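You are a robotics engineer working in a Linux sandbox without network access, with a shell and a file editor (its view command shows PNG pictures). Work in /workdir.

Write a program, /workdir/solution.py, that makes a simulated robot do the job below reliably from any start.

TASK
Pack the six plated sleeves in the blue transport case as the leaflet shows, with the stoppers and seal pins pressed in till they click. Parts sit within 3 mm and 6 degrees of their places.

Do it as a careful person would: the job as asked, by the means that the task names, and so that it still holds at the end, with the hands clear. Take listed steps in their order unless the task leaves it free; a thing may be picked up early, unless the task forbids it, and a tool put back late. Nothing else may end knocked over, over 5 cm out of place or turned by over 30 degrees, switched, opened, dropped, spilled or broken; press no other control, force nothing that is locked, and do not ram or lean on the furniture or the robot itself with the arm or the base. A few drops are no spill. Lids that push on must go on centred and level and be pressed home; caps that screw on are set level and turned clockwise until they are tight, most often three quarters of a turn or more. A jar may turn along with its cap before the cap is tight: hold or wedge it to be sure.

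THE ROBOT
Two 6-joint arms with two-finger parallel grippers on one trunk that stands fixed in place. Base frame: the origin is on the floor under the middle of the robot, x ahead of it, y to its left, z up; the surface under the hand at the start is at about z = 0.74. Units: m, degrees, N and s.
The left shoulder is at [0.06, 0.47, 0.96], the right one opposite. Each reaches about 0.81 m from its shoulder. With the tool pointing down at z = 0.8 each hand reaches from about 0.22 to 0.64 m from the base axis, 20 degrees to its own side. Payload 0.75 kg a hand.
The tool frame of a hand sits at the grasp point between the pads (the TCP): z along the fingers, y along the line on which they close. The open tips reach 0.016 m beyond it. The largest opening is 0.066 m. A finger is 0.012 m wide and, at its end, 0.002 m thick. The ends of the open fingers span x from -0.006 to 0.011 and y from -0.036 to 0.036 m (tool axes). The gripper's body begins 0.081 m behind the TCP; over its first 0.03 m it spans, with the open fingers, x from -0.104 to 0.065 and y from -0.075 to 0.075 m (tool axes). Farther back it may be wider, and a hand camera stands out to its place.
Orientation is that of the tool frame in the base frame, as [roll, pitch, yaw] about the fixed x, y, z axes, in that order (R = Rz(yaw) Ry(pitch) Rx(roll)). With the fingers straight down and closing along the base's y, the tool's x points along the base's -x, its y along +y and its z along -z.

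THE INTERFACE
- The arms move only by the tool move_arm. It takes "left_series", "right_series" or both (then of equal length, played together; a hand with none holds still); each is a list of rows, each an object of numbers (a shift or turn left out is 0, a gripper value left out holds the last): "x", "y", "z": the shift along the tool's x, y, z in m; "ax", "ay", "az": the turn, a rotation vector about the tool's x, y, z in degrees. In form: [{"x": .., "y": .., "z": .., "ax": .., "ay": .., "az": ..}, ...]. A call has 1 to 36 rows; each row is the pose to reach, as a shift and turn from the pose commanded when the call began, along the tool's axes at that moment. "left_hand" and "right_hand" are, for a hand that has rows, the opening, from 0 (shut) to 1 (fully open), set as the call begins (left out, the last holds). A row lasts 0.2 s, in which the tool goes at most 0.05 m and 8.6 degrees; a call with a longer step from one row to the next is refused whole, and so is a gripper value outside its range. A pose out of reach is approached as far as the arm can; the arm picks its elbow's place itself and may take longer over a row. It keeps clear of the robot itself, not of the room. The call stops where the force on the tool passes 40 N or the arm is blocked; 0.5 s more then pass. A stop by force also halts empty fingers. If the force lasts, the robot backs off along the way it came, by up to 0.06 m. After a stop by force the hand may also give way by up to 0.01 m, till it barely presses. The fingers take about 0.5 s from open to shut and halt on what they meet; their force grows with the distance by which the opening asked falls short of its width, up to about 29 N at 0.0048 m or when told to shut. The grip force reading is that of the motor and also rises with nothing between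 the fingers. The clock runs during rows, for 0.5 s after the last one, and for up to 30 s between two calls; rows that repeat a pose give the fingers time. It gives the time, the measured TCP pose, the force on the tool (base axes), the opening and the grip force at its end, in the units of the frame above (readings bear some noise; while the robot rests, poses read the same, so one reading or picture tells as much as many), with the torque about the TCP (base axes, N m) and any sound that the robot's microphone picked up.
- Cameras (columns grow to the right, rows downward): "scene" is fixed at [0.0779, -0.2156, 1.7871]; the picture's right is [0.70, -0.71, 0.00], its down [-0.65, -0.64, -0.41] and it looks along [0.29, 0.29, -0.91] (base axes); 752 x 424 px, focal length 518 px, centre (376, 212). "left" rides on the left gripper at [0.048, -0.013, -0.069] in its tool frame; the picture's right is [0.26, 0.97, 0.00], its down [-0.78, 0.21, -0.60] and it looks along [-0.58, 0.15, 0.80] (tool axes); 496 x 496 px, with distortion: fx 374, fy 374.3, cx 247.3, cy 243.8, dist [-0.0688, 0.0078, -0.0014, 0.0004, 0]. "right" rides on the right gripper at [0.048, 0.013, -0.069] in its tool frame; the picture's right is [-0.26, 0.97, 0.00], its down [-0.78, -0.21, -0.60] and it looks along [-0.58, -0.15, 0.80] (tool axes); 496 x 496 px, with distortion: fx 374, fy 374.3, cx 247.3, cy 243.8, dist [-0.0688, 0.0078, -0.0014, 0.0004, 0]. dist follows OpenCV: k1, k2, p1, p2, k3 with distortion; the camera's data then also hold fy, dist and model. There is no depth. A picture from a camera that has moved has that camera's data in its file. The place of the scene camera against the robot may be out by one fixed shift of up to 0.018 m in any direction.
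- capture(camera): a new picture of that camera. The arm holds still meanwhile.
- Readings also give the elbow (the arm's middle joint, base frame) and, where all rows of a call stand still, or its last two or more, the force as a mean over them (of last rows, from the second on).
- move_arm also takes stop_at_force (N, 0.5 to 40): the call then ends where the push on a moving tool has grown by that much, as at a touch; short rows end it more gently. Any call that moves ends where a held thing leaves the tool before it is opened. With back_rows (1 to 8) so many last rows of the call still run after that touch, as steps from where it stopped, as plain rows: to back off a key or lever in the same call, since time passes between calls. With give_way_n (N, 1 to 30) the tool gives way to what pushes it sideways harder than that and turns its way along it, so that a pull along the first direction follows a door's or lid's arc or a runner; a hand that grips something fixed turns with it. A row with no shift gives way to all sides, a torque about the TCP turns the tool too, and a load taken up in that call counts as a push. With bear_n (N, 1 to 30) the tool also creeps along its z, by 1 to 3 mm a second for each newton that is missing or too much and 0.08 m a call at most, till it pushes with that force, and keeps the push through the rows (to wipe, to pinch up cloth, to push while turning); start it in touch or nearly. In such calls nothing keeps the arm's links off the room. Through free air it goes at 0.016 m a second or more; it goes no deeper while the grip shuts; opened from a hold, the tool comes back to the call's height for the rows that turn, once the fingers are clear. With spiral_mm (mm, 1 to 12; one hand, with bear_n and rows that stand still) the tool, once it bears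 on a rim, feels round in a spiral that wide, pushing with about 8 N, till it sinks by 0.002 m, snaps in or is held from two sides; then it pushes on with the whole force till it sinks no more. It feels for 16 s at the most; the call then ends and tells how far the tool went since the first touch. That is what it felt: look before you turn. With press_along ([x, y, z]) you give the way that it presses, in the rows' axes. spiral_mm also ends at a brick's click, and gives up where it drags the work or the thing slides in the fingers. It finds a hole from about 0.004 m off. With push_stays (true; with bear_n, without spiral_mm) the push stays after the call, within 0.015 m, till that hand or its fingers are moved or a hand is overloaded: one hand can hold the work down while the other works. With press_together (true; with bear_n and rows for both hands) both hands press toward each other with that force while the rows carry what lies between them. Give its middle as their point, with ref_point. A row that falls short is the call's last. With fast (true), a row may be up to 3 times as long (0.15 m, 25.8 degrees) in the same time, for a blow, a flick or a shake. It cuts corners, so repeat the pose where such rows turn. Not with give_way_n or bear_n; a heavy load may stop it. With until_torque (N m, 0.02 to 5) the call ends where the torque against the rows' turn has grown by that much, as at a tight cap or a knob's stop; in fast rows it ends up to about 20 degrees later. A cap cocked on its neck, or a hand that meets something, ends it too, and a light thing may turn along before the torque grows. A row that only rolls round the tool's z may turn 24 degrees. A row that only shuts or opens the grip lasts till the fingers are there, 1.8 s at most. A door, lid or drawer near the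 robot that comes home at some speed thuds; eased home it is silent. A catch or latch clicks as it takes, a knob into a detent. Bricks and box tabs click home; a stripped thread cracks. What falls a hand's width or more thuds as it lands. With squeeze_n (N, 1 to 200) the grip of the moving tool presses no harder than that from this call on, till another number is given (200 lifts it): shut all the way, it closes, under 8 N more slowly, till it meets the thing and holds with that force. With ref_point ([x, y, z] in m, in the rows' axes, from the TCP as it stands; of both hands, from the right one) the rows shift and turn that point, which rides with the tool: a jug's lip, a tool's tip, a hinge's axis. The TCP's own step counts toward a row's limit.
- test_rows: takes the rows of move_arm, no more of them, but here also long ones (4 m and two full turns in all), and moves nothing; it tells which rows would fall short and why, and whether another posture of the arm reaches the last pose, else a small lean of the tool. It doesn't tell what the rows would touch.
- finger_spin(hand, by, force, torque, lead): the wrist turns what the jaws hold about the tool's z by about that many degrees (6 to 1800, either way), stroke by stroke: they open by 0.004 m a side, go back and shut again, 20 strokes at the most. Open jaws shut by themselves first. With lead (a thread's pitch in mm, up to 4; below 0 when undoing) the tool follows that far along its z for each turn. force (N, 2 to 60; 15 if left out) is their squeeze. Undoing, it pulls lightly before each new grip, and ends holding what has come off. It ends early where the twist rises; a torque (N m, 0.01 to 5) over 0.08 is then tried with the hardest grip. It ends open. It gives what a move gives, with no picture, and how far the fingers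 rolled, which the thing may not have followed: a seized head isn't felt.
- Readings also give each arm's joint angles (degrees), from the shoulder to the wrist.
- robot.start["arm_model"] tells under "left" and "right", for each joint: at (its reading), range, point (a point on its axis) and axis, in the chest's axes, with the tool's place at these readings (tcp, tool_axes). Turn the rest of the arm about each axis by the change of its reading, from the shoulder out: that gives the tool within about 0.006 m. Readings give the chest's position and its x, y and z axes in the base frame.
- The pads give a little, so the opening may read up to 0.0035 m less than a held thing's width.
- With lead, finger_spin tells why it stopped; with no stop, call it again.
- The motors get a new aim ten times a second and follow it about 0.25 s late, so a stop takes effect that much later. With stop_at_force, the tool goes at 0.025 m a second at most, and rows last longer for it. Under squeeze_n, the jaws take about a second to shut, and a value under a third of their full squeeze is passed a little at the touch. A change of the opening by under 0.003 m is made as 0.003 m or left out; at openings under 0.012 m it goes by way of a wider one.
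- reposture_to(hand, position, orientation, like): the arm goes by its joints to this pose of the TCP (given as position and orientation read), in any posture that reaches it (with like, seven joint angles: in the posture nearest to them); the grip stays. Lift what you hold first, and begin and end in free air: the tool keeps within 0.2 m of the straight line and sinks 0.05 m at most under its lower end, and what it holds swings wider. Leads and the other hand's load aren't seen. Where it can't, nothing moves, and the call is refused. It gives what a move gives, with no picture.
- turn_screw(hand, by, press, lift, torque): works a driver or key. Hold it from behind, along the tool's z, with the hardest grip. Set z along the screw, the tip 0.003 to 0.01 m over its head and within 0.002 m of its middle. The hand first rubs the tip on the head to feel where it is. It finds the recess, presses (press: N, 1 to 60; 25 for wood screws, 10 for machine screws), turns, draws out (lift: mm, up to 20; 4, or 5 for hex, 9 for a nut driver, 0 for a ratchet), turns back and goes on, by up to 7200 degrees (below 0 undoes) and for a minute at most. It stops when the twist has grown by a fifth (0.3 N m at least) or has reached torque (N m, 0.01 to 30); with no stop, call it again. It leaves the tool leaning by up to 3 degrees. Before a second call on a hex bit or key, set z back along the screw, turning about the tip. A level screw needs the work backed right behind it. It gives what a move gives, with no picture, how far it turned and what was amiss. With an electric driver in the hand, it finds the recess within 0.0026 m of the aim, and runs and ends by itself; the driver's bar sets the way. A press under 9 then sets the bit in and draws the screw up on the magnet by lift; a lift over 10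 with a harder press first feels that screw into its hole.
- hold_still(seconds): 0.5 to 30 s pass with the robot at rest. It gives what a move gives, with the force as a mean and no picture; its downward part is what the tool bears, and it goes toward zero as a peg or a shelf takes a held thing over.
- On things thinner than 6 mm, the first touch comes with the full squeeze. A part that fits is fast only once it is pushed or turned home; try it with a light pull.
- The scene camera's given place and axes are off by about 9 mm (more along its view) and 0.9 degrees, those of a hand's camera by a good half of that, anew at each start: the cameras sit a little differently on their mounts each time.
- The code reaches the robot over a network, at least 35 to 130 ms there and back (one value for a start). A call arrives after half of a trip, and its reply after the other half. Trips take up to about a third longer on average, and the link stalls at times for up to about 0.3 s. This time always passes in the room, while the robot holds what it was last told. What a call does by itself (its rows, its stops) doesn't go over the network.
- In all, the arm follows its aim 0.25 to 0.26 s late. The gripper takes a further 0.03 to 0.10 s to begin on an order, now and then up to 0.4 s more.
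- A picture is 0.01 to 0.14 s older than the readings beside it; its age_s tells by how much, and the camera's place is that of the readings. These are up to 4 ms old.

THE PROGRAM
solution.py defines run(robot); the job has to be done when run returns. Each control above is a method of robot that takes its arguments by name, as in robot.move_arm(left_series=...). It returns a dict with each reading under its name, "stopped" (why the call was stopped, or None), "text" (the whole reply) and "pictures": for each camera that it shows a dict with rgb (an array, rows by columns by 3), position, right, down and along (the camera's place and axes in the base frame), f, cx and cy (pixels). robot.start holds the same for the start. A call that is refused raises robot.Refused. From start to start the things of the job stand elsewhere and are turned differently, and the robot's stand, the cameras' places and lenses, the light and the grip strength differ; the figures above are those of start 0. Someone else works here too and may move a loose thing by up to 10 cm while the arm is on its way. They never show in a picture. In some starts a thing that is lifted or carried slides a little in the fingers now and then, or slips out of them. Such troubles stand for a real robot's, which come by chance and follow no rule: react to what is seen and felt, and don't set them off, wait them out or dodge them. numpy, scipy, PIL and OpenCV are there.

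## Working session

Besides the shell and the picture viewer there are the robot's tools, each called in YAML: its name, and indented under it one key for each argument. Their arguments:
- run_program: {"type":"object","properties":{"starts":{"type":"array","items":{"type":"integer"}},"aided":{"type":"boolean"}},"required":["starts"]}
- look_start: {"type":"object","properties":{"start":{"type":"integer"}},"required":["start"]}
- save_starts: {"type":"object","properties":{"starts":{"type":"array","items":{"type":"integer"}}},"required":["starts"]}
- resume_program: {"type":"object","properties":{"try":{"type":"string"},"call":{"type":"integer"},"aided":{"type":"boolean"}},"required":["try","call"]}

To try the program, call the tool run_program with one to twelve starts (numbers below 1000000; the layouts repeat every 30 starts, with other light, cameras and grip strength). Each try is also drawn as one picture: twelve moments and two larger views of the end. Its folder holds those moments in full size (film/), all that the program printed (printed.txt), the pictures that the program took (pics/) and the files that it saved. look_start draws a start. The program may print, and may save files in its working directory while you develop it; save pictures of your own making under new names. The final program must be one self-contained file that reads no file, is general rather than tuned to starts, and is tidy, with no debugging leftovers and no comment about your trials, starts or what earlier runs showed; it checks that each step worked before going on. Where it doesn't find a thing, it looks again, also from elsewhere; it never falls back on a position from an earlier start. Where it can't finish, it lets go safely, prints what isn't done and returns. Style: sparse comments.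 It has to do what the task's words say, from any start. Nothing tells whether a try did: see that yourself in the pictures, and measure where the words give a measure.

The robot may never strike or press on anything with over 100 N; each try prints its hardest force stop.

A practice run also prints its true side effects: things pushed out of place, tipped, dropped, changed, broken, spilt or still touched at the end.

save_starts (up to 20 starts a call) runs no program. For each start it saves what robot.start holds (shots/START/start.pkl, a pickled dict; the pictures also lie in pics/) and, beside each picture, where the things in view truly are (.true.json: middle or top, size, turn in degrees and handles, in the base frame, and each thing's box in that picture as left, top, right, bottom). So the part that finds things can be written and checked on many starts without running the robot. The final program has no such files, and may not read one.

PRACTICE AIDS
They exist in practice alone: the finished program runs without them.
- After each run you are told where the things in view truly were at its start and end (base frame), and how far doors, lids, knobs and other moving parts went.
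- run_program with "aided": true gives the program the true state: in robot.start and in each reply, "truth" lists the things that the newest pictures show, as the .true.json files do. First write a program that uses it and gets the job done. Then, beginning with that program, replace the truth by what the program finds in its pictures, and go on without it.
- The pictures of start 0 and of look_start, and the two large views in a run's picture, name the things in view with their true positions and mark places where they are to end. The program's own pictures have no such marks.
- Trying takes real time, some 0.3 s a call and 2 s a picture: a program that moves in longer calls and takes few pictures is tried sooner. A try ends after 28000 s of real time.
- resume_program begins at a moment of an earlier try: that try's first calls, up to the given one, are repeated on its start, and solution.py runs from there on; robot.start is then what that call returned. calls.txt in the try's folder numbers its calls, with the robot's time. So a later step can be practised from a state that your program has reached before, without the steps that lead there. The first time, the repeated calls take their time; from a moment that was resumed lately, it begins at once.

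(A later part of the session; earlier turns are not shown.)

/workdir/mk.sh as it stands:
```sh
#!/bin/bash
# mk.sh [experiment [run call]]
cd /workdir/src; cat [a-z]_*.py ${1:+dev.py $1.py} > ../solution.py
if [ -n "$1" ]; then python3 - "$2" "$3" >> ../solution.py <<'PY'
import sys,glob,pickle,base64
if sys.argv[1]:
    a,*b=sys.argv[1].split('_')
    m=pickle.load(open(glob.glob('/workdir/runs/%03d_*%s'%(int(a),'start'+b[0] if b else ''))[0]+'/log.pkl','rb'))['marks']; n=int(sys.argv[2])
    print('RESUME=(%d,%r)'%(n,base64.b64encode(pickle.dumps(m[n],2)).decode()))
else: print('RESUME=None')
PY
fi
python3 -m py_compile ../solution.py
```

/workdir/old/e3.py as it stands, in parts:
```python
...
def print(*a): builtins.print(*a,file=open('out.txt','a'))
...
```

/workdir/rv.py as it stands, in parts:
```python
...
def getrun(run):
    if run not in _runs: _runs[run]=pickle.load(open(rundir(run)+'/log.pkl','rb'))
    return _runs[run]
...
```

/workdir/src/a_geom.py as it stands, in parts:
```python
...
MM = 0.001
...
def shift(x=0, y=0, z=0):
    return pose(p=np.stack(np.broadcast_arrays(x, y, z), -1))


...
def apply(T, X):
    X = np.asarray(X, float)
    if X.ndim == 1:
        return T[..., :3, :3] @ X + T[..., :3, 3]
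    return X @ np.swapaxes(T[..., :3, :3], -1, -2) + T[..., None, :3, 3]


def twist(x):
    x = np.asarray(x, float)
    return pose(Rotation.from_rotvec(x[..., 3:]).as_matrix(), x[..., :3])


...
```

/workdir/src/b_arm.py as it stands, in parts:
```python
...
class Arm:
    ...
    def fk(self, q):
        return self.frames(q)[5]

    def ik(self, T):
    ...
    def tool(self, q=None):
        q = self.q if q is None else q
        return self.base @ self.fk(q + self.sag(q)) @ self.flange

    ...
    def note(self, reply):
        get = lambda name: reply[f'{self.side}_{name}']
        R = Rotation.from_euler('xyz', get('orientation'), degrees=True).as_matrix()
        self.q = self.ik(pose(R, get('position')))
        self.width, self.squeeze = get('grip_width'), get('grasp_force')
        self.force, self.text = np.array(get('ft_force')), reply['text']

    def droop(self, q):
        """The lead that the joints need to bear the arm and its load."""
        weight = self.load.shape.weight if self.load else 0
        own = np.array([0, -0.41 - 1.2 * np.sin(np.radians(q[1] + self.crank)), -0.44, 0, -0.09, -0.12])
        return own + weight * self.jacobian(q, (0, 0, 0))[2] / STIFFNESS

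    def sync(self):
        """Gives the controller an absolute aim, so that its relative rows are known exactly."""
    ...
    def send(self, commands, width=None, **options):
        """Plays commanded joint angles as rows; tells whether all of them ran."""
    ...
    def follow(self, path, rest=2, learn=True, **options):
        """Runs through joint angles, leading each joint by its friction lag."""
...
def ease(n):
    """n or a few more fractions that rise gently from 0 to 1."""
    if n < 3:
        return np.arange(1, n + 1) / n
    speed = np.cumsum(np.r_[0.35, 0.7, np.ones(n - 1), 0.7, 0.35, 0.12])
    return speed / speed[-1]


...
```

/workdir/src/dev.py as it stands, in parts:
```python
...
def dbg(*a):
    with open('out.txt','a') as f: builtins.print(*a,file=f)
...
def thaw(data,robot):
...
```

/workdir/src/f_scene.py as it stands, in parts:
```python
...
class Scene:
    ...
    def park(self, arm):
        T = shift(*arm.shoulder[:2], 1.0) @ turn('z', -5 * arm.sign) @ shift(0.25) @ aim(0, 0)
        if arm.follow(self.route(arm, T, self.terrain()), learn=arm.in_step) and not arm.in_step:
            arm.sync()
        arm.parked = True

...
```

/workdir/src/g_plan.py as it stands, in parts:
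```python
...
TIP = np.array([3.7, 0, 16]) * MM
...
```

```bash
cd /workdir && python3 rv.py 18_0 3 1 718 720 -728 512 544 550 809 840 866 2>&1 | tail -1; grep -n "call 5[2-5][0-9]" -A0 /tmp/o.txt | head; sed -n '/== call 503/,/== call 551/p' /tmp/o.txt | cut -c1-190; python3 -c "
from rv import *
print([s[0] for s in getrun('18_0')['shots'] if 500<s[0]<560 or s[0]>800])"
```

```text
IndexError: list index out of range
291:   [call 545] stopped in row 2 (right hand): the force on the tool passed its limit at 40 N (the readings are from after the stop); the commanded pose is now the measured one ['stops so far: 2, the hardest at 40 N', 'stopped in row 2 (right hand): the force on the tool passed its limit at 40 N (the readings are from after the stop); the commanded pose is now the measured one']
--
297:== call 551 t None real 568 stopper
== call 503 t None real 522 picked
   in hand 505 stopper 48 57 [ 0.2  0.1 -0.4  0.   2.2  0. ] sd [0.2  0.11 0.43] [0.98 1.12 1.4 ] w 0.0125
   locate 505 case 144 152 [ 0.3 -0.6  0.3  0.1  0.   0.1] sd [0.09 0.11 0.25]
   off [ 0.8  1.1  0.  -1.   1.7 -0.1]
   in hand 512 stopper 47 57 [ 0.   0.  -0.  -0.   0.1 -0. ] sd [0.2  0.11 0.42] [0.98 1.13 1.41] w 0.0125
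   locate 512 case 144 152 [-0.2  0.1  0.4  0.1 -0.  -0. ] sd [0.09 0.12 0.24]
   off [ 2.6  0.5 -2.1 -1.2  1.4 -0. ]
   in hand 519 stopper 51 56 [ 0.1  0.  -0.  -0.   0.6 -0. ] sd [0.2  0.11 0.43] [1.   1.11 1.41] w 0.0125
   locate 519 case 149 157 [ 0.3  0.   0.6  0.1 -0.   0. ] sd [0.09 0.1  0.24]
   off [ 1.  -0.7 -1.7 -1.7  2.2 -0.3]
   in hand 526 stopper 49 57 [-0.1  0.   0.  -0.1 -0.9  0. ] sd [0.2  0.11 0.42] [0.99 1.08 1.4 ] w 0.0125
   locate 526 case 137 145 [-0.2  0.   0.4  0.1 -0.  -0. ] sd [0.1  0.11 0.25]
   off [ 2.3  0.5  0.7 -0.9  1.1 -0.2]
   put [-0.2 -0.2  1.5 -0.4  0.2 -0. ] F [ 3.3  3.  -4. ] w 0.0125
   put [ 2.8  2.1  4.4  0.4 -0.6 -0.1] F [4.3 4.4 5.9] w 0.0125
   put [ 5.6  2.7  9.8  0.8 -1.3 -0. ] F [3.7 6.  9.2] w 0.0125
      press 2.0 [-0.2 -0.1 -0. ] [-0. -0. -0.] trim [-0. -0.  0.  0.  0. -0.] F [-0.8 -1.1  8.3] 0.0125 0
      press 4.5 [-0.1  -0.11 -0.3 ] [-0.05 -0.06  0.36] trim [-0.01  0.03 -0.06  0.01  0.03 -0.01] F [-2.3 -2.4 14.2] 0.0125 0
      press 7.0 [-1.23 -1.08 -3.  ] [-0.22  0.2   0.2 ] trim [ 0.01  0.05 -0.11 -0.07  0.06  0.31] F [ 0.9  2.4 20. ] 0.0128 0
      press 9.5 [-1.73 -1.91 -5.31] [-0.43  0.12 -0.09] trim [ 0.02  0.16 -0.24 -0.17 -0.11  0.52] F [ 0.4  0.8 27.4] 0.0125 0
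      press 12.0 [-1.65 -1.25 -5.5 ] [-0.03  0.27  0.08] trim [-0.05  0.35 -0.52  0.06 -0.31  0.29] F [-7.8 -9.5 34.4] 0.0125 0
   [call 545] stopped in row 2 (right hand): the force on the tool passed its limit at 40 N (the readings are from after the stop); the commanded pose is now the measured one ['stops so far:
      press 14.5 [-2.86 -0.71 -4.91] [-0.29  0.13  0.26] trim [-0.03  0.56 -0.89 -0.16 -0.29  0.47] F [0.8 0.8 2.5] 0.0125 0
   click False
   locate 550 case 113 123 [ 0.2  0.1  0.3  0.1 -0.   0.1] sd [0.14 0.15 0.33]
   locate 550 stopper 14 44 [ 5.6  6.2  1.   0.  -0.  -0. ] sd [1.14 0.8  1.33]
   TRUE green stopper [-43.28 -21.52  45.  ] -28.0 [0.792, 0.818]
== call 551 t None real 568 stopper
[503, 505, 512, 519, 526, 539, 547, 550, 556, 558, 807, 809, 816, 819, 826, 833, 840, 853, 863, 866]
```

```bash
cd /workdir && python3 rv.py 18_0 3 1 718 720 -728 526 539 550 809 840 866 2>&1 | tail -1; grep -E "TRUE plated" /tmp/o.txt | tail -6; grep "  seat" /tmp/o.txt | head -9
```

```text
   TRUE plated sleeve [  0.7  -19.99  13.  ] 253.0 [0.744, 0.802]
   TRUE plated sleeve [-44.27 -21.56  13.  ] 122.0 [0.744, 0.802]
   TRUE plated sleeve [-43.85  23.48  13.  ] 142.0 [0.744, 0.802]
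   TRUE plated sleeve [ 45.78 -21.42  13.  ] 15.0 [0.744, 0.802]
   TRUE plated sleeve [45.17 24.59 13.  ] 62.0 [0.744, 0.802]
   TRUE plated sleeve [ 1.16 24.06 13.  ] -51.0 [0.744, 0.802]
   seat [-1.2 -0.4  3.2  0.5  0.3  0.1]
   seat [22.2  0.2  3.7  0.4 -0.7 90. ]
   seat [-21.9   0.1   3.6   0.2  -0.1  90.3]
   seat [44.1 22.5  4.3 -0.1  0.  -0. ]
   seat [ 44.6 -22.9   4.2  -0.   -0.   -0. ]
   seat [-0.5 20.7  4.5 -0.   0.   0. ]
   seat [-45.4 -24.9   3.7  -0.1   0.   -0. ]
   seat [-46.4  21.1   2.7  -0.1   0.   -0. ]
   seat [ -1.8 -23.9   4.    0.1   0.2   0. ]
```

View /workdir/v/a.png

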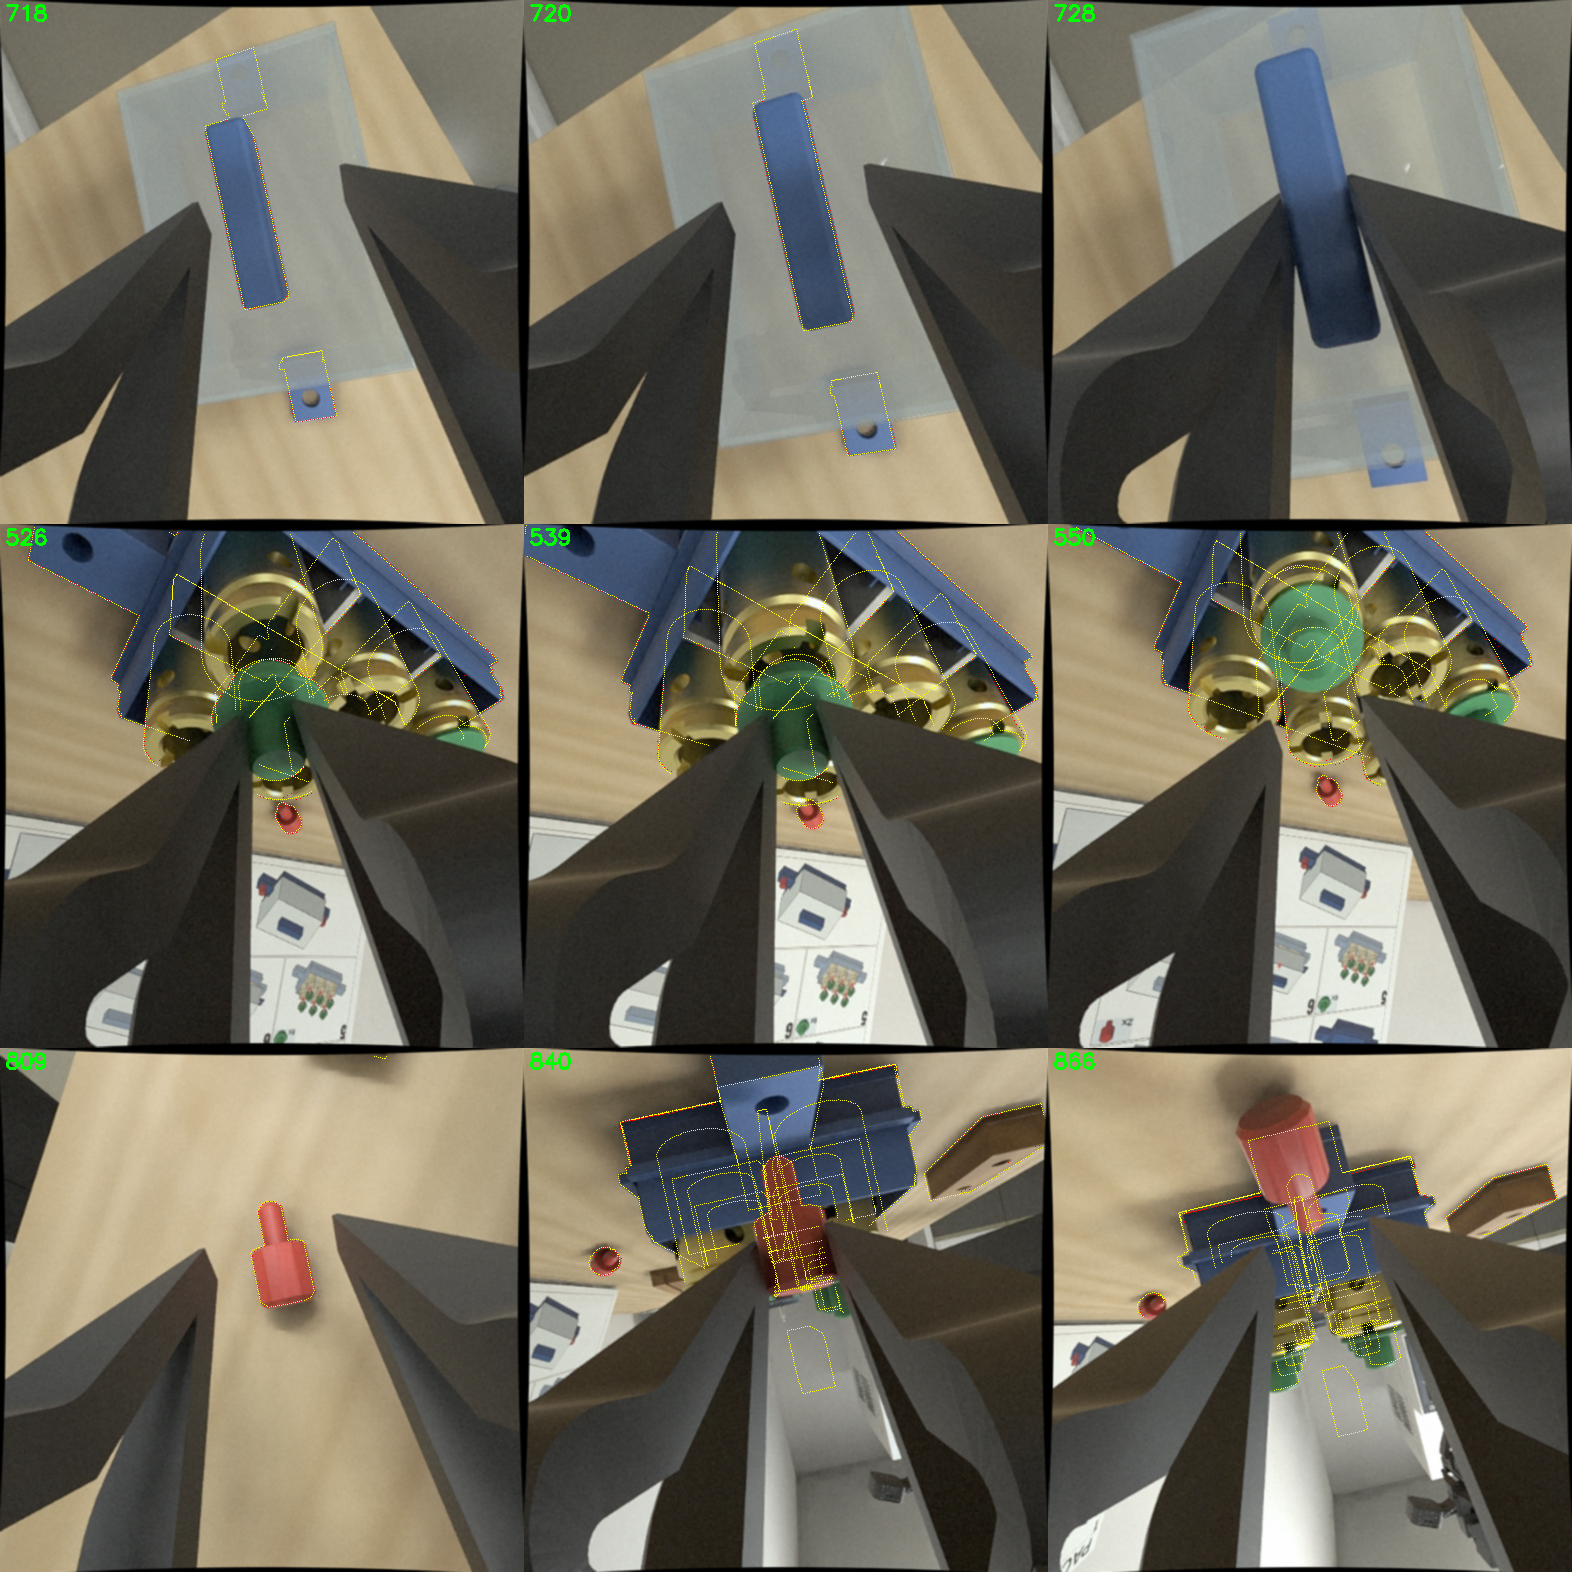

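```bash
cd /workdir && cat > jt.py <<'EOF'
from rv import *
def track(run,side,lo,hi):
    D=getrun(run); st=[s for s in D['shots'] if s[2] and s[0]<=lo][-1]; S=thaw(st[2],None); a=S.arms[side=='right']
    cmd=a.fk(a.command); last=None; out=[]; print('lag',a.lag[0],a.lag[1])
    for n,k,x,i in D['log'][1:]:
        if i<=st[0] or i>hi or n!='move_arm' or side+'_series' not in k: continue
        rows=np.array([[r[c] for c in('x','y','z','ax','ay','az')] for r in k[side+'_series']]); rows[:,3:]=np.radians(rows[:,3:])
        q0,c0=a.q,a.ik(cmd); path=cmd@twist(rows); cmd=path[-1]; a.note(x); c=a.ik(cmd)
        out.append((i,len(rows),c-c0,a.q-q0,c-a.q-a.droop(a.q),a.q,(apply(a.tool(),TIP)-apply(a.tool(q0),TIP))*1e3))
    print('q',a.q); return out
if __name__=='__main__':
  for i,n,dc,dq,e,q,t in track(sys.argv[1],sys.argv[2],int(sys.argv[3]),int(sys.argv[4])):
    f=lambda v:' '.join('%5.2f'%x for x in v)
    print(i,'%2d'%n,'dc',f(dc),'| dq',f(dq),'| lead',f(e),'| tip',t.round(1))
EOF
python3 jt.py 18_0 right 505 538; python3 jt.py 18_0 right 819 840
```

```text
lag [-0.03 -0.62 -0.37  0.08 -0.1  -0.17] [ 0.07  0.79  0.34  0.29  0.15 -0.18]
q [50.71 45.51 66.43 -2.35 43.72  3.08]
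506  3 dc  0.00  0.00  0.00 -0.43 -0.22  0.00 | dq -0.02 -0.01  0.08 -0.28 -0.16 -0.30 | lead  0.07  0.84  0.20 -0.04  0.00 -0.00 | tip [ 1.  -0.6 -0.1]
507  3 dc  0.00  0.00  0.00  0.00  0.00  0.07 | dq  0.04  0.05  0.33 -0.04 -0.48  0.07 | lead  0.03  0.79 -0.13 -0.01  0.48 -0.01 | tip [-0.4  0.1 -2. ]
508  3 dc  0.00  0.00 -0.00 -0.13  0.00  0.25 | dq -0.00 -0.01  0.02 -0.36  0.00  0.41 | lead  0.03  0.80 -0.15  0.22  0.48 -0.18 | tip [ 0.8 -0.8 -0. ]
509  3 dc  0.00 -0.00  0.00  0.28 -0.00  0.00 | dq -0.01  0.04 -0.03  0.70  0.07 -0.28 | lead  0.04  0.76 -0.12 -0.20  0.41  0.10 | tip [-1.7  1.1 -0.4]
510  3 dc  0.00  0.00  0.00 -0.25  0.00  0.01 | dq -0.01  0.01 -0.01 -0.20  0.20  0.02 | lead  0.05  0.75 -0.11 -0.25  0.21  0.08 | tip [ 0.1 -1.  -0.3]
511  3 dc  0.00  0.00  0.00 -0.08 -0.60  0.06 | dq -0.00  0.13 -0.28 -0.24 -0.24  0.06 | lead  0.05  0.62  0.17 -0.10 -0.16  0.08 | tip [1.8 1.1 0.7]
513  3 dc  0.00  0.00  0.00  0.24  0.51 -0.00 | dq -0.01 -0.01  0.17 -0.05 -0.06  0.39 | lead  0.06  0.63 -0.00  0.19  0.41 -0.32 | tip [-0.2 -0.7 -0.9]
514  3 dc -0.00 -1.37 -0.00  0.09 -0.05 -0.01 | dq  0.03 -0.02  0.03  0.08  0.19  0.07 | lead  0.03 -0.71 -0.03  0.19  0.17 -0.39 | tip [-1.  -0.2 -0.2]
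515  3 dc  0.00 -0.08  0.00 -0.00 -0.00 -0.06 | dq  0.02 -0.04  0.02  0.05  0.12 -0.11 | lead  0.01 -0.76 -0.05  0.14  0.05 -0.35 | tip [-0.5 -0.1  0.2]
516  3 dc -0.00 -0.00  0.00 -0.36 -0.43  0.00 | dq -0.00 -0.00 -0.11  0.04 -0.40 -0.68 | lead  0.01 -0.75  0.06 -0.25  0.02  0.33 | tip [1.2 1.6 1.2]
517  3 dc  0.00  0.00 -0.00 -0.04  0.46  0.09 | dq -0.01 -0.04  0.01 -0.15  0.76  0.72 | lead  0.02 -0.71  0.05 -0.15 -0.28 -0.30 | tip [-1.2 -2.4 -0.5]
518  3 dc -0.00  0.00 -0.00  0.00 -0.31  0.04 | dq -0.01  0.02 -0.13 -0.14 -0.09  0.08 | lead  0.03 -0.73  0.18 -0.01 -0.50 -0.34 | tip [1.  0.4 0.7]
520  3 dc  0.00  0.00 -0.00  0.18 -0.12 -0.06 | dq -0.01 -0.11  0.14  0.02 -0.54 -0.39 | lead  0.04 -0.62  0.04  0.15 -0.07 -0.01 | tip [0.9 1.1 1. ]
521  3 dc  0.00  0.00  0.00  0.06  0.14 -0.00 | dq  0.02 -0.03  0.01  0.50 -0.10 -0.02 | lead  0.02 -0.59  0.02 -0.28  0.17  0.01 | tip [-1.1  1.3  0.3]
522  3 dc -0.00  0.00  0.00 -0.39  0.07 -0.00 | dq -0.03  0.03 -0.11 -0.43  0.29 -0.13 | lead  0.05 -0.62  0.14 -0.23 -0.04  0.14 | tip [ 1.  -1.5 -0. ]
523  3 dc  0.00 -0.00  0.00  0.26 -0.00 -0.08 | dq  0.01 -0.07  0.07 -0.00 -0.00  0.01 | lead  0.04 -0.55  0.06  0.03 -0.04  0.04 | tip [-0.2 -0.1  0.3]
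524  3 dc  0.00  0.00  0.00 -0.00  0.00  0.09 | dq  0.03  0.02 -0.08 -0.10  0.07  0.28 | lead  0.01 -0.58  0.15  0.13 -0.11 -0.14 | tip [0.1 0.1 0.2]
525  3 dc  0.00  0.00  0.00 -0.02  0.00 -0.00 | dq -0.01 -0.06  0.06  0.08 -0.10  0.03 | lead  0.02 -0.52  0.09  0.02 -0.01 -0.18 | tip [0.  0.2 0.4]
527  3 dc  0.00 -0.00  0.00  0.08  0.24 -0.00 | dq  0.01  0.01 -0.15  0.01  0.24 -0.01 | lead  0.02 -0.53  0.23  0.09 -0.01 -0.17 | tip [-0.1 -0.   0.5]
528  3 dc  0.00  0.00 -0.00  0.01  0.20  0.00 | dq  0.03 -0.05  0.09  0.10  0.36  0.06 | lead -0.02 -0.48  0.15  0.01 -0.17 -0.23 | tip [-1.5 -0.9 -0.5]
529  3 dc -0.00 -0.00  0.00 -0.36 -0.31 -0.00 | dq -0.03 -0.04  0.01 -0.26 -0.27 -0.13 | lead  0.01 -0.44  0.13 -0.09 -0.21 -0.09 | tip [1.4 0.1 0.7]
530  3 dc  0.00  0.00  0.31  0.32 -0.14  0.00 | dq -0.02 -0.02  0.07  0.28 -0.36 -0.01 | lead  0.03 -0.42  0.37 -0.05  0.01 -0.08 | tip [0.1 1.1 0.2]
531  3 dc  0.00 -0.00  0.08 -0.00  0.10  0.00 | dq -0.01  0.03  0.20 -0.16 -0.13 -0.08 | lead  0.04 -0.45  0.26  0.11  0.24 -0.00 | tip [ 0.  -0.9 -1.4]
532  3 dc  0.00  0.00  0.00  0.05  0.00  0.00 | dq  0.00 -0.03  0.04  0.21 -0.01 -0.05 | lead  0.04 -0.42  0.22 -0.05  0.25  0.04 | tip [-0.5  0.3  0.1]
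533  4 dc -0.11 -0.90  2.98 -0.17 -4.02 -0.06 | dq  0.02 -0.30  2.76 -0.20 -3.86  0.26 | lead -0.09 -1.02  0.44 -0.02  0.08 -0.28 | tip [-0.2 -0.2 -9. ]
534  3 dc  0.00 -0.00 -0.93 -0.00  0.29  0.00 | dq  0.02 -0.09 -0.54 -0.02  0.63 -0.17 | lead -0.12 -0.93  0.05  0.00 -0.26 -0.10 | tip [0.5 0.8 3.5]
535  3 dc  0.00  0.00 -0.00 -0.00  0.57 -0.00 | dq  0.00 -0.06 -0.02 -0.21  0.49  0.32 | lead -0.12 -0.88  0.07  0.21 -0.18 -0.42 | tip [-0.5 -1.5  0.1]
536  3 dc  0.00  0.00  0.00 -0.09  0.03  0.00 | dq  0.01 -0.05  0.01  0.05  0.04 -0.12 | lead -0.13 -0.83  0.07  0.07 -0.18 -0.30 | tip [-0.2  0.1  0.4]
537  4 dc -0.03  1.98  1.36  0.27 -1.84 -0.06 | dq -0.05  0.31  0.58  0.20 -2.10  0.05 | lead -0.10  0.85  0.84  0.13  0.07 -0.41 | tip [ 2.   2.9 -4.1]
538  9 dc  0.01  0.45  0.21 -0.03 -0.68  0.05 | dq -0.11  0.02  0.20  0.05 -1.02 -0.20 | lead  0.02  1.28  0.85  0.06  0.41 -0.16 | tip [ 2.3  1.3 -0. ]
lag [-0.08 -0.69 -0.45  0.03  0.1   0.03] [0.01 1.11 0.27 0.2  0.23 0.14]
q [  29.59   48.45   80.38   69.56   51.41 -115.97]
820  3 dc -0.00  0.00 -0.00  0.00 -0.39 -0.00 | dq -0.01  0.04 -0.10 -0.09 -0.39  0.20 | lead -0.05  1.15 -0.59  0.06  0.07  0.17 | tip [ 1.7 -0.2 -0.6]
821  3 dc -0.00  0.00  0.00 -0.07  0.20  0.00 | dq -0.05  0.19 -0.22 -0.21  0.12 -0.13 | lead  0.00  0.96 -0.37  0.20  0.15  0.30 | tip [ 0.4 -0.3 -1. ]
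822  3 dc  0.00  0.00 -0.00  0.15  0.23  0.00 | dq  0.01  0.27 -0.41 -0.06  0.37  0.70 | lead -0.01  0.69  0.04  0.42  0.01 -0.40 | tip [-0.2  0.9 -0.2]
823  3 dc -0.21  0.00  0.00 -0.02  0.45  0.04 | dq -0.20 -0.01 -0.00  0.11  0.10 -0.49 | lead -0.02  0.69  0.04  0.29  0.36  0.12 | tip [ 1.3 -1.2  0.4]
824  3 dc  0.00  0.00  0.00  0.10  0.25  0.00 | dq  0.01 -0.01  0.05  0.13  0.28  0.03 | lead -0.03  0.71 -0.01  0.26  0.33  0.09 | tip [-1.2  0.3  0.5]
825  3 dc -0.00  0.00  0.00  0.05 -0.02 -0.00 | dq -0.02  0.03 -0.04 -0.13  0.16  0.56 | lead -0.01  0.67  0.03  0.44  0.16 -0.47 | tip [-0.5 -0.2 -0.2]
827  3 dc  0.00 -0.00 -0.00 -0.05 -0.15 -0.10 | dq  0.01  0.00 -0.03 -0.04 -0.16 -0.38 | lead -0.02  0.67  0.06  0.42  0.17 -0.19 | tip [ 0.7 -0.  -0.1]
828  3 dc  0.00  0.00  0.00  0.00  0.17 -0.14 | dq  0.01  0.01 -0.01  0.02 -0.00 -0.32 | lead -0.02  0.66  0.07  0.40  0.34 -0.01 | tip [ 0.   0.1 -0. ]
829  3 dc  0.00 -0.00  0.00 -0.28  0.03 -0.00 | dq -0.01  0.02 -0.03 -0.06  0.06  0.22 | lead -0.01  0.64  0.10  0.18  0.31 -0.23 | tip [-0.1 -0.1 -0.1]
830  3 dc  0.00  0.00 -0.00 -0.00  0.06 -0.01 | dq -0.02  0.02  0.03  0.03 -0.00 -0.07 | lead  0.01  0.62  0.07  0.15  0.37 -0.17 | tip [ 0.  -0.2 -0.3]
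831  3 dc  0.00  0.00 -0.00  0.00  0.04 -0.17 | dq  0.01 -0.03  0.03 -0.11  0.23 -0.34 | lead -0.00  0.65  0.04  0.26  0.18  0.01 | tip [-1.  -0.   0.2]
832  3 dc  0.00 -0.00  0.00  0.35 -0.00  0.00 | dq -0.02  0.00  0.02  0.31 -0.04 -0.03 | lead  0.01  0.65  0.02  0.30  0.22  0.04 | tip [0.4 0.4 0.5]
834  3 dc  0.00 -0.00  0.00 -0.20 -0.19 -0.00 | dq  0.01  0.04 -0.07 -0.09 -0.09 -0.11 | lead  0.00  0.61  0.09  0.19  0.12  0.14 | tip [ 0.4 -0.  -0.3]
835  3 dc -0.15 -0.00  0.00  0.29  0.38  0.00 | dq -0.02 -0.02  0.08  0.49  0.15 -0.11 | lead -0.12  0.63  0.01 -0.01  0.35  0.25 | tip [-0.2  0.6  1. ]
836  3 dc -0.04  0.00  0.00 -0.09  0.02  0.00 | dq -0.18  0.02 -0.06 -0.30  0.24 -0.02 | lead  0.01  0.61  0.07  0.20  0.13  0.27 | tip [ 0.4 -1.6 -0.2]
837  3 dc -0.00  0.00 -0.00 -0.00  0.17  0.00 | dq -0.00 -0.01  0.06 -0.14  0.01  0.28 | lead  0.02  0.61  0.01  0.34  0.29 -0.01 | tip [-0.4 -0.4 -0.5]
838  3 dc  0.00  0.00 -0.00  0.30  0.00 -0.33 | dq  0.00  0.03 -0.11  0.25  0.23 -0.14 | lead  0.01  0.58  0.12  0.39  0.06 -0.20 | tip [-0.1  0.8  1.1]
839  3 dc  0.00  0.00  0.00  0.00 -0.06  0.00 | dq  0.01 -0.04  0.05  0.11 -0.15 -0.25 | lead  0.00  0.62  0.07  0.28  0.15  0.05 | tip [0.5 0.1 0.2]
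```

```bash
cd /workdir && cat > src/e11.py <<'EOF'
def main(S):
    rng=np.random.default_rng(0); S.parts=[]
    for A in S.arms: S.park(A)
    A=S.arms[1]; base=np.array([45,38.,70,-2,44,3]); A.follow([A.q+(base-A.q)*k for k in ease(20)])
    c0=base+A.droop(base); E=np.eye(6)
    def up(c,mm): return A.ik(shift(z=mm*MM)@A.fk(c))
    def rep(c):
        A.command=c; A.sync()
    V={'none':lambda c:A.send([c,c,c]),'j6':lambda c:A.send([c+1.2*E[5],c,c]),'j2':lambda c:A.send([c-.25*E[1],c,c]),'j2x2':lambda c:A.send([c-.2*E[1],c+.2*E[1],c-.2*E[1],c,c]),
       'z2':lambda c:A.send([up(c,2),c,c]),'j2big':lambda c:A.send([c-.6*E[1],c,c]),'rep':rep}
    for name,f in V.items():
        for step in (0,.25):
            e=[];d=[];p=[]
            for k in range(10):
                c=c0+step*rng.uniform(-1,1,6)*[0,0,0,1,1,1]; f(c); e.append(A.q-c); d.append(c-c0); p.append((apply(A.fk(A.q),TIP)-apply(A.fk(c),TIP))*1e3)
            e,d,p=map(np.array,(e,d,p)); dbg('%-6s'%name,step,'sd',e.std(0),'tip',p.std(0),'gain',(1+((e-e.mean(0))*(d-d.mean(0))).sum(0)/(d.var(0)*10+1e-9))[3:] if step else '',S.robot.now)
EOF
./mk.sh e11
```

```text
(no output)
```

run_program:
  starts: [0]

```text
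start 0: the program ran to its end; ended at 180 s after 145 calls; force stops 0; side effects: none; picture: runs/019_start0/film.png
truly, at the start (base frame, m): transport case middle [0.47, 0.047, 0.76], turned -92.0 degrees; long divider middle [0.62, 0.336, 0.765], turned -99.0 degrees; short divider middle [0.551, 0.347, 0.765], turned -99.0 degrees; short divider middle [0.585, 0.341, 0.765], turned -99.0 degrees; plated sleeve middle [0.382, 0.3, 0.769], turned -156.0 degrees; plated sleeve middle [0.447, 0.339, 0.769], turned 55.0 degrees; plated sleeve middle [0.456, 0.237, 0.769], turned 55.0 degrees; plated sleeve middle [0.308, 0.28, 0.769], turned -2.0 degrees; plated sleeve middle [0.637, 0.192, 0.769], turned -14.0 degrees; plated sleeve middle [0.317, 0.364, 0.769], turned -62.0 degrees; clear hood middle [0.359, -0.275, 0.784], turned -105.0 degrees; green stopper middle [0.36, 0.178, 0.753], turned -108.0 degrees; green stopper middle [0.261, 0.119, 0.753], turned -68.0 degrees; green stopper middle [0.281, 0.058, 0.753], turned -131.0 degrees; green stopper middle [0.297, -0.08, 0.753], turned 102.0 degrees; green stopper middle [0.483, -0.173, 0.753], turned -141.0 degrees
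truly, at the end (base frame, m): transport case middle [0.47, 0.047, 0.76], turned -92.0 degrees; long divider middle [0.62, 0.336, 0.765], turned -99.0 degrees; short divider middle [0.551, 0.347, 0.765], turned -99.0 degrees; short divider middle [0.585, 0.341, 0.765], turned -99.0 degrees; plated sleeve middle [0.382, 0.3, 0.769], turned -156.0 degrees; plated sleeve middle [0.447, 0.339, 0.769], turned 55.0 degrees; plated sleeve middle [0.456, 0.237, 0.769], turned 55.0 degrees; plated sleeve middle [0.308, 0.28, 0.769], turned -2.0 degrees; plated sleeve middle [0.637, 0.192, 0.769], turned -14.0 degrees; plated sleeve middle [0.317, 0.364, 0.769], turned -62.0 degrees; clear hood middle [0.359, -0.275, 0.784], turned -105.0 degrees; green stopper middle [0.36, 0.178, 0.753], turned -108.0 degrees; green stopper middle [0.261, 0.119, 0.753], turned -68.0 degrees; green stopper middle [0.281, 0.058, 0.753], turned -131.0 degrees; green stopper middle [0.297, -0.08, 0.753], turned 102.0 degrees; green stopper middle [0.607, -0.226, 0.753], turned 81.0 degrees
```

```bash
cd /workdir && cat runs/019_start0/out.txt
```

```text
none   0 sd [0.01 0.03 0.05 0.01 0.06 0.01] tip [0.09 0.06 0.13] gain  28.5
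none   0.25 sd [0.02 0.03 0.05 0.18 0.16 0.15] tip [0.36 0.48 0.27] gain [ 1.05 -0.25  0.91] 40.2
j6     0 sd [0.01 0.02 0.1  0.13 0.05 0.22] tip [0.36 0.56 0.46] gain  51.8
j6     0.25 sd [0.02 0.01 0.04 0.14 0.16 0.22] tip [0.46 0.48 0.3 ] gain [1.1  0.83 0.75] 63.5
j2     0 sd [0.01 0.01 0.03 0.01 0.1  0.02] tip [0.17 0.24 0.14] gain  75.1
j2     0.25 sd [0.04 0.02 0.14 0.25 0.24 0.22] tip [0.36 0.61 0.6 ] gain [0.96 0.85 1.28] 86.7
j2x2   0 sd [0.02 0.01 0.05 0.02 0.11 0.03] tip [0.22 0.37 0.33] gain  102.4
j2x2   0.25 sd [0.04 0.03 0.08 0.28 0.2  0.22] tip [0.67 0.48 0.42] gain [ 1.02 -0.38 -0.33] 118.0
z2     0 sd [0.01 0.02 0.09 0.06 0.2  0.06] tip [0.43 0.45 0.55] gain  129.6
z2     0.25 sd [0.03 0.03 0.04 0.13 0.17 0.15] tip [0.35 0.51 0.46] gain [0.19 0.36 0.79] 141.2
j2big  0 sd [0.02 0.04 0.03 0.07 0.12 0.06] tip [0.26 0.35 0.39] gain  152.9
j2big  0.25 sd [0.02 0.03 0.1  0.19 0.12 0.14] tip [0.42 0.43 0.34] gain [1.37 0.98 0.32] 164.5
rep    0 sd [0.01 0.02 0.04 0.01 0.06 0.01] tip [0.06 0.12 0.11] gain  172.1
rep    0.25 sd [0.01 0.01 0.03 0.23 0.14 0.2 ] tip [0.54 0.48 0.24] gain [ 1.06 -0.02  0.46] 179.8
end real 100
```

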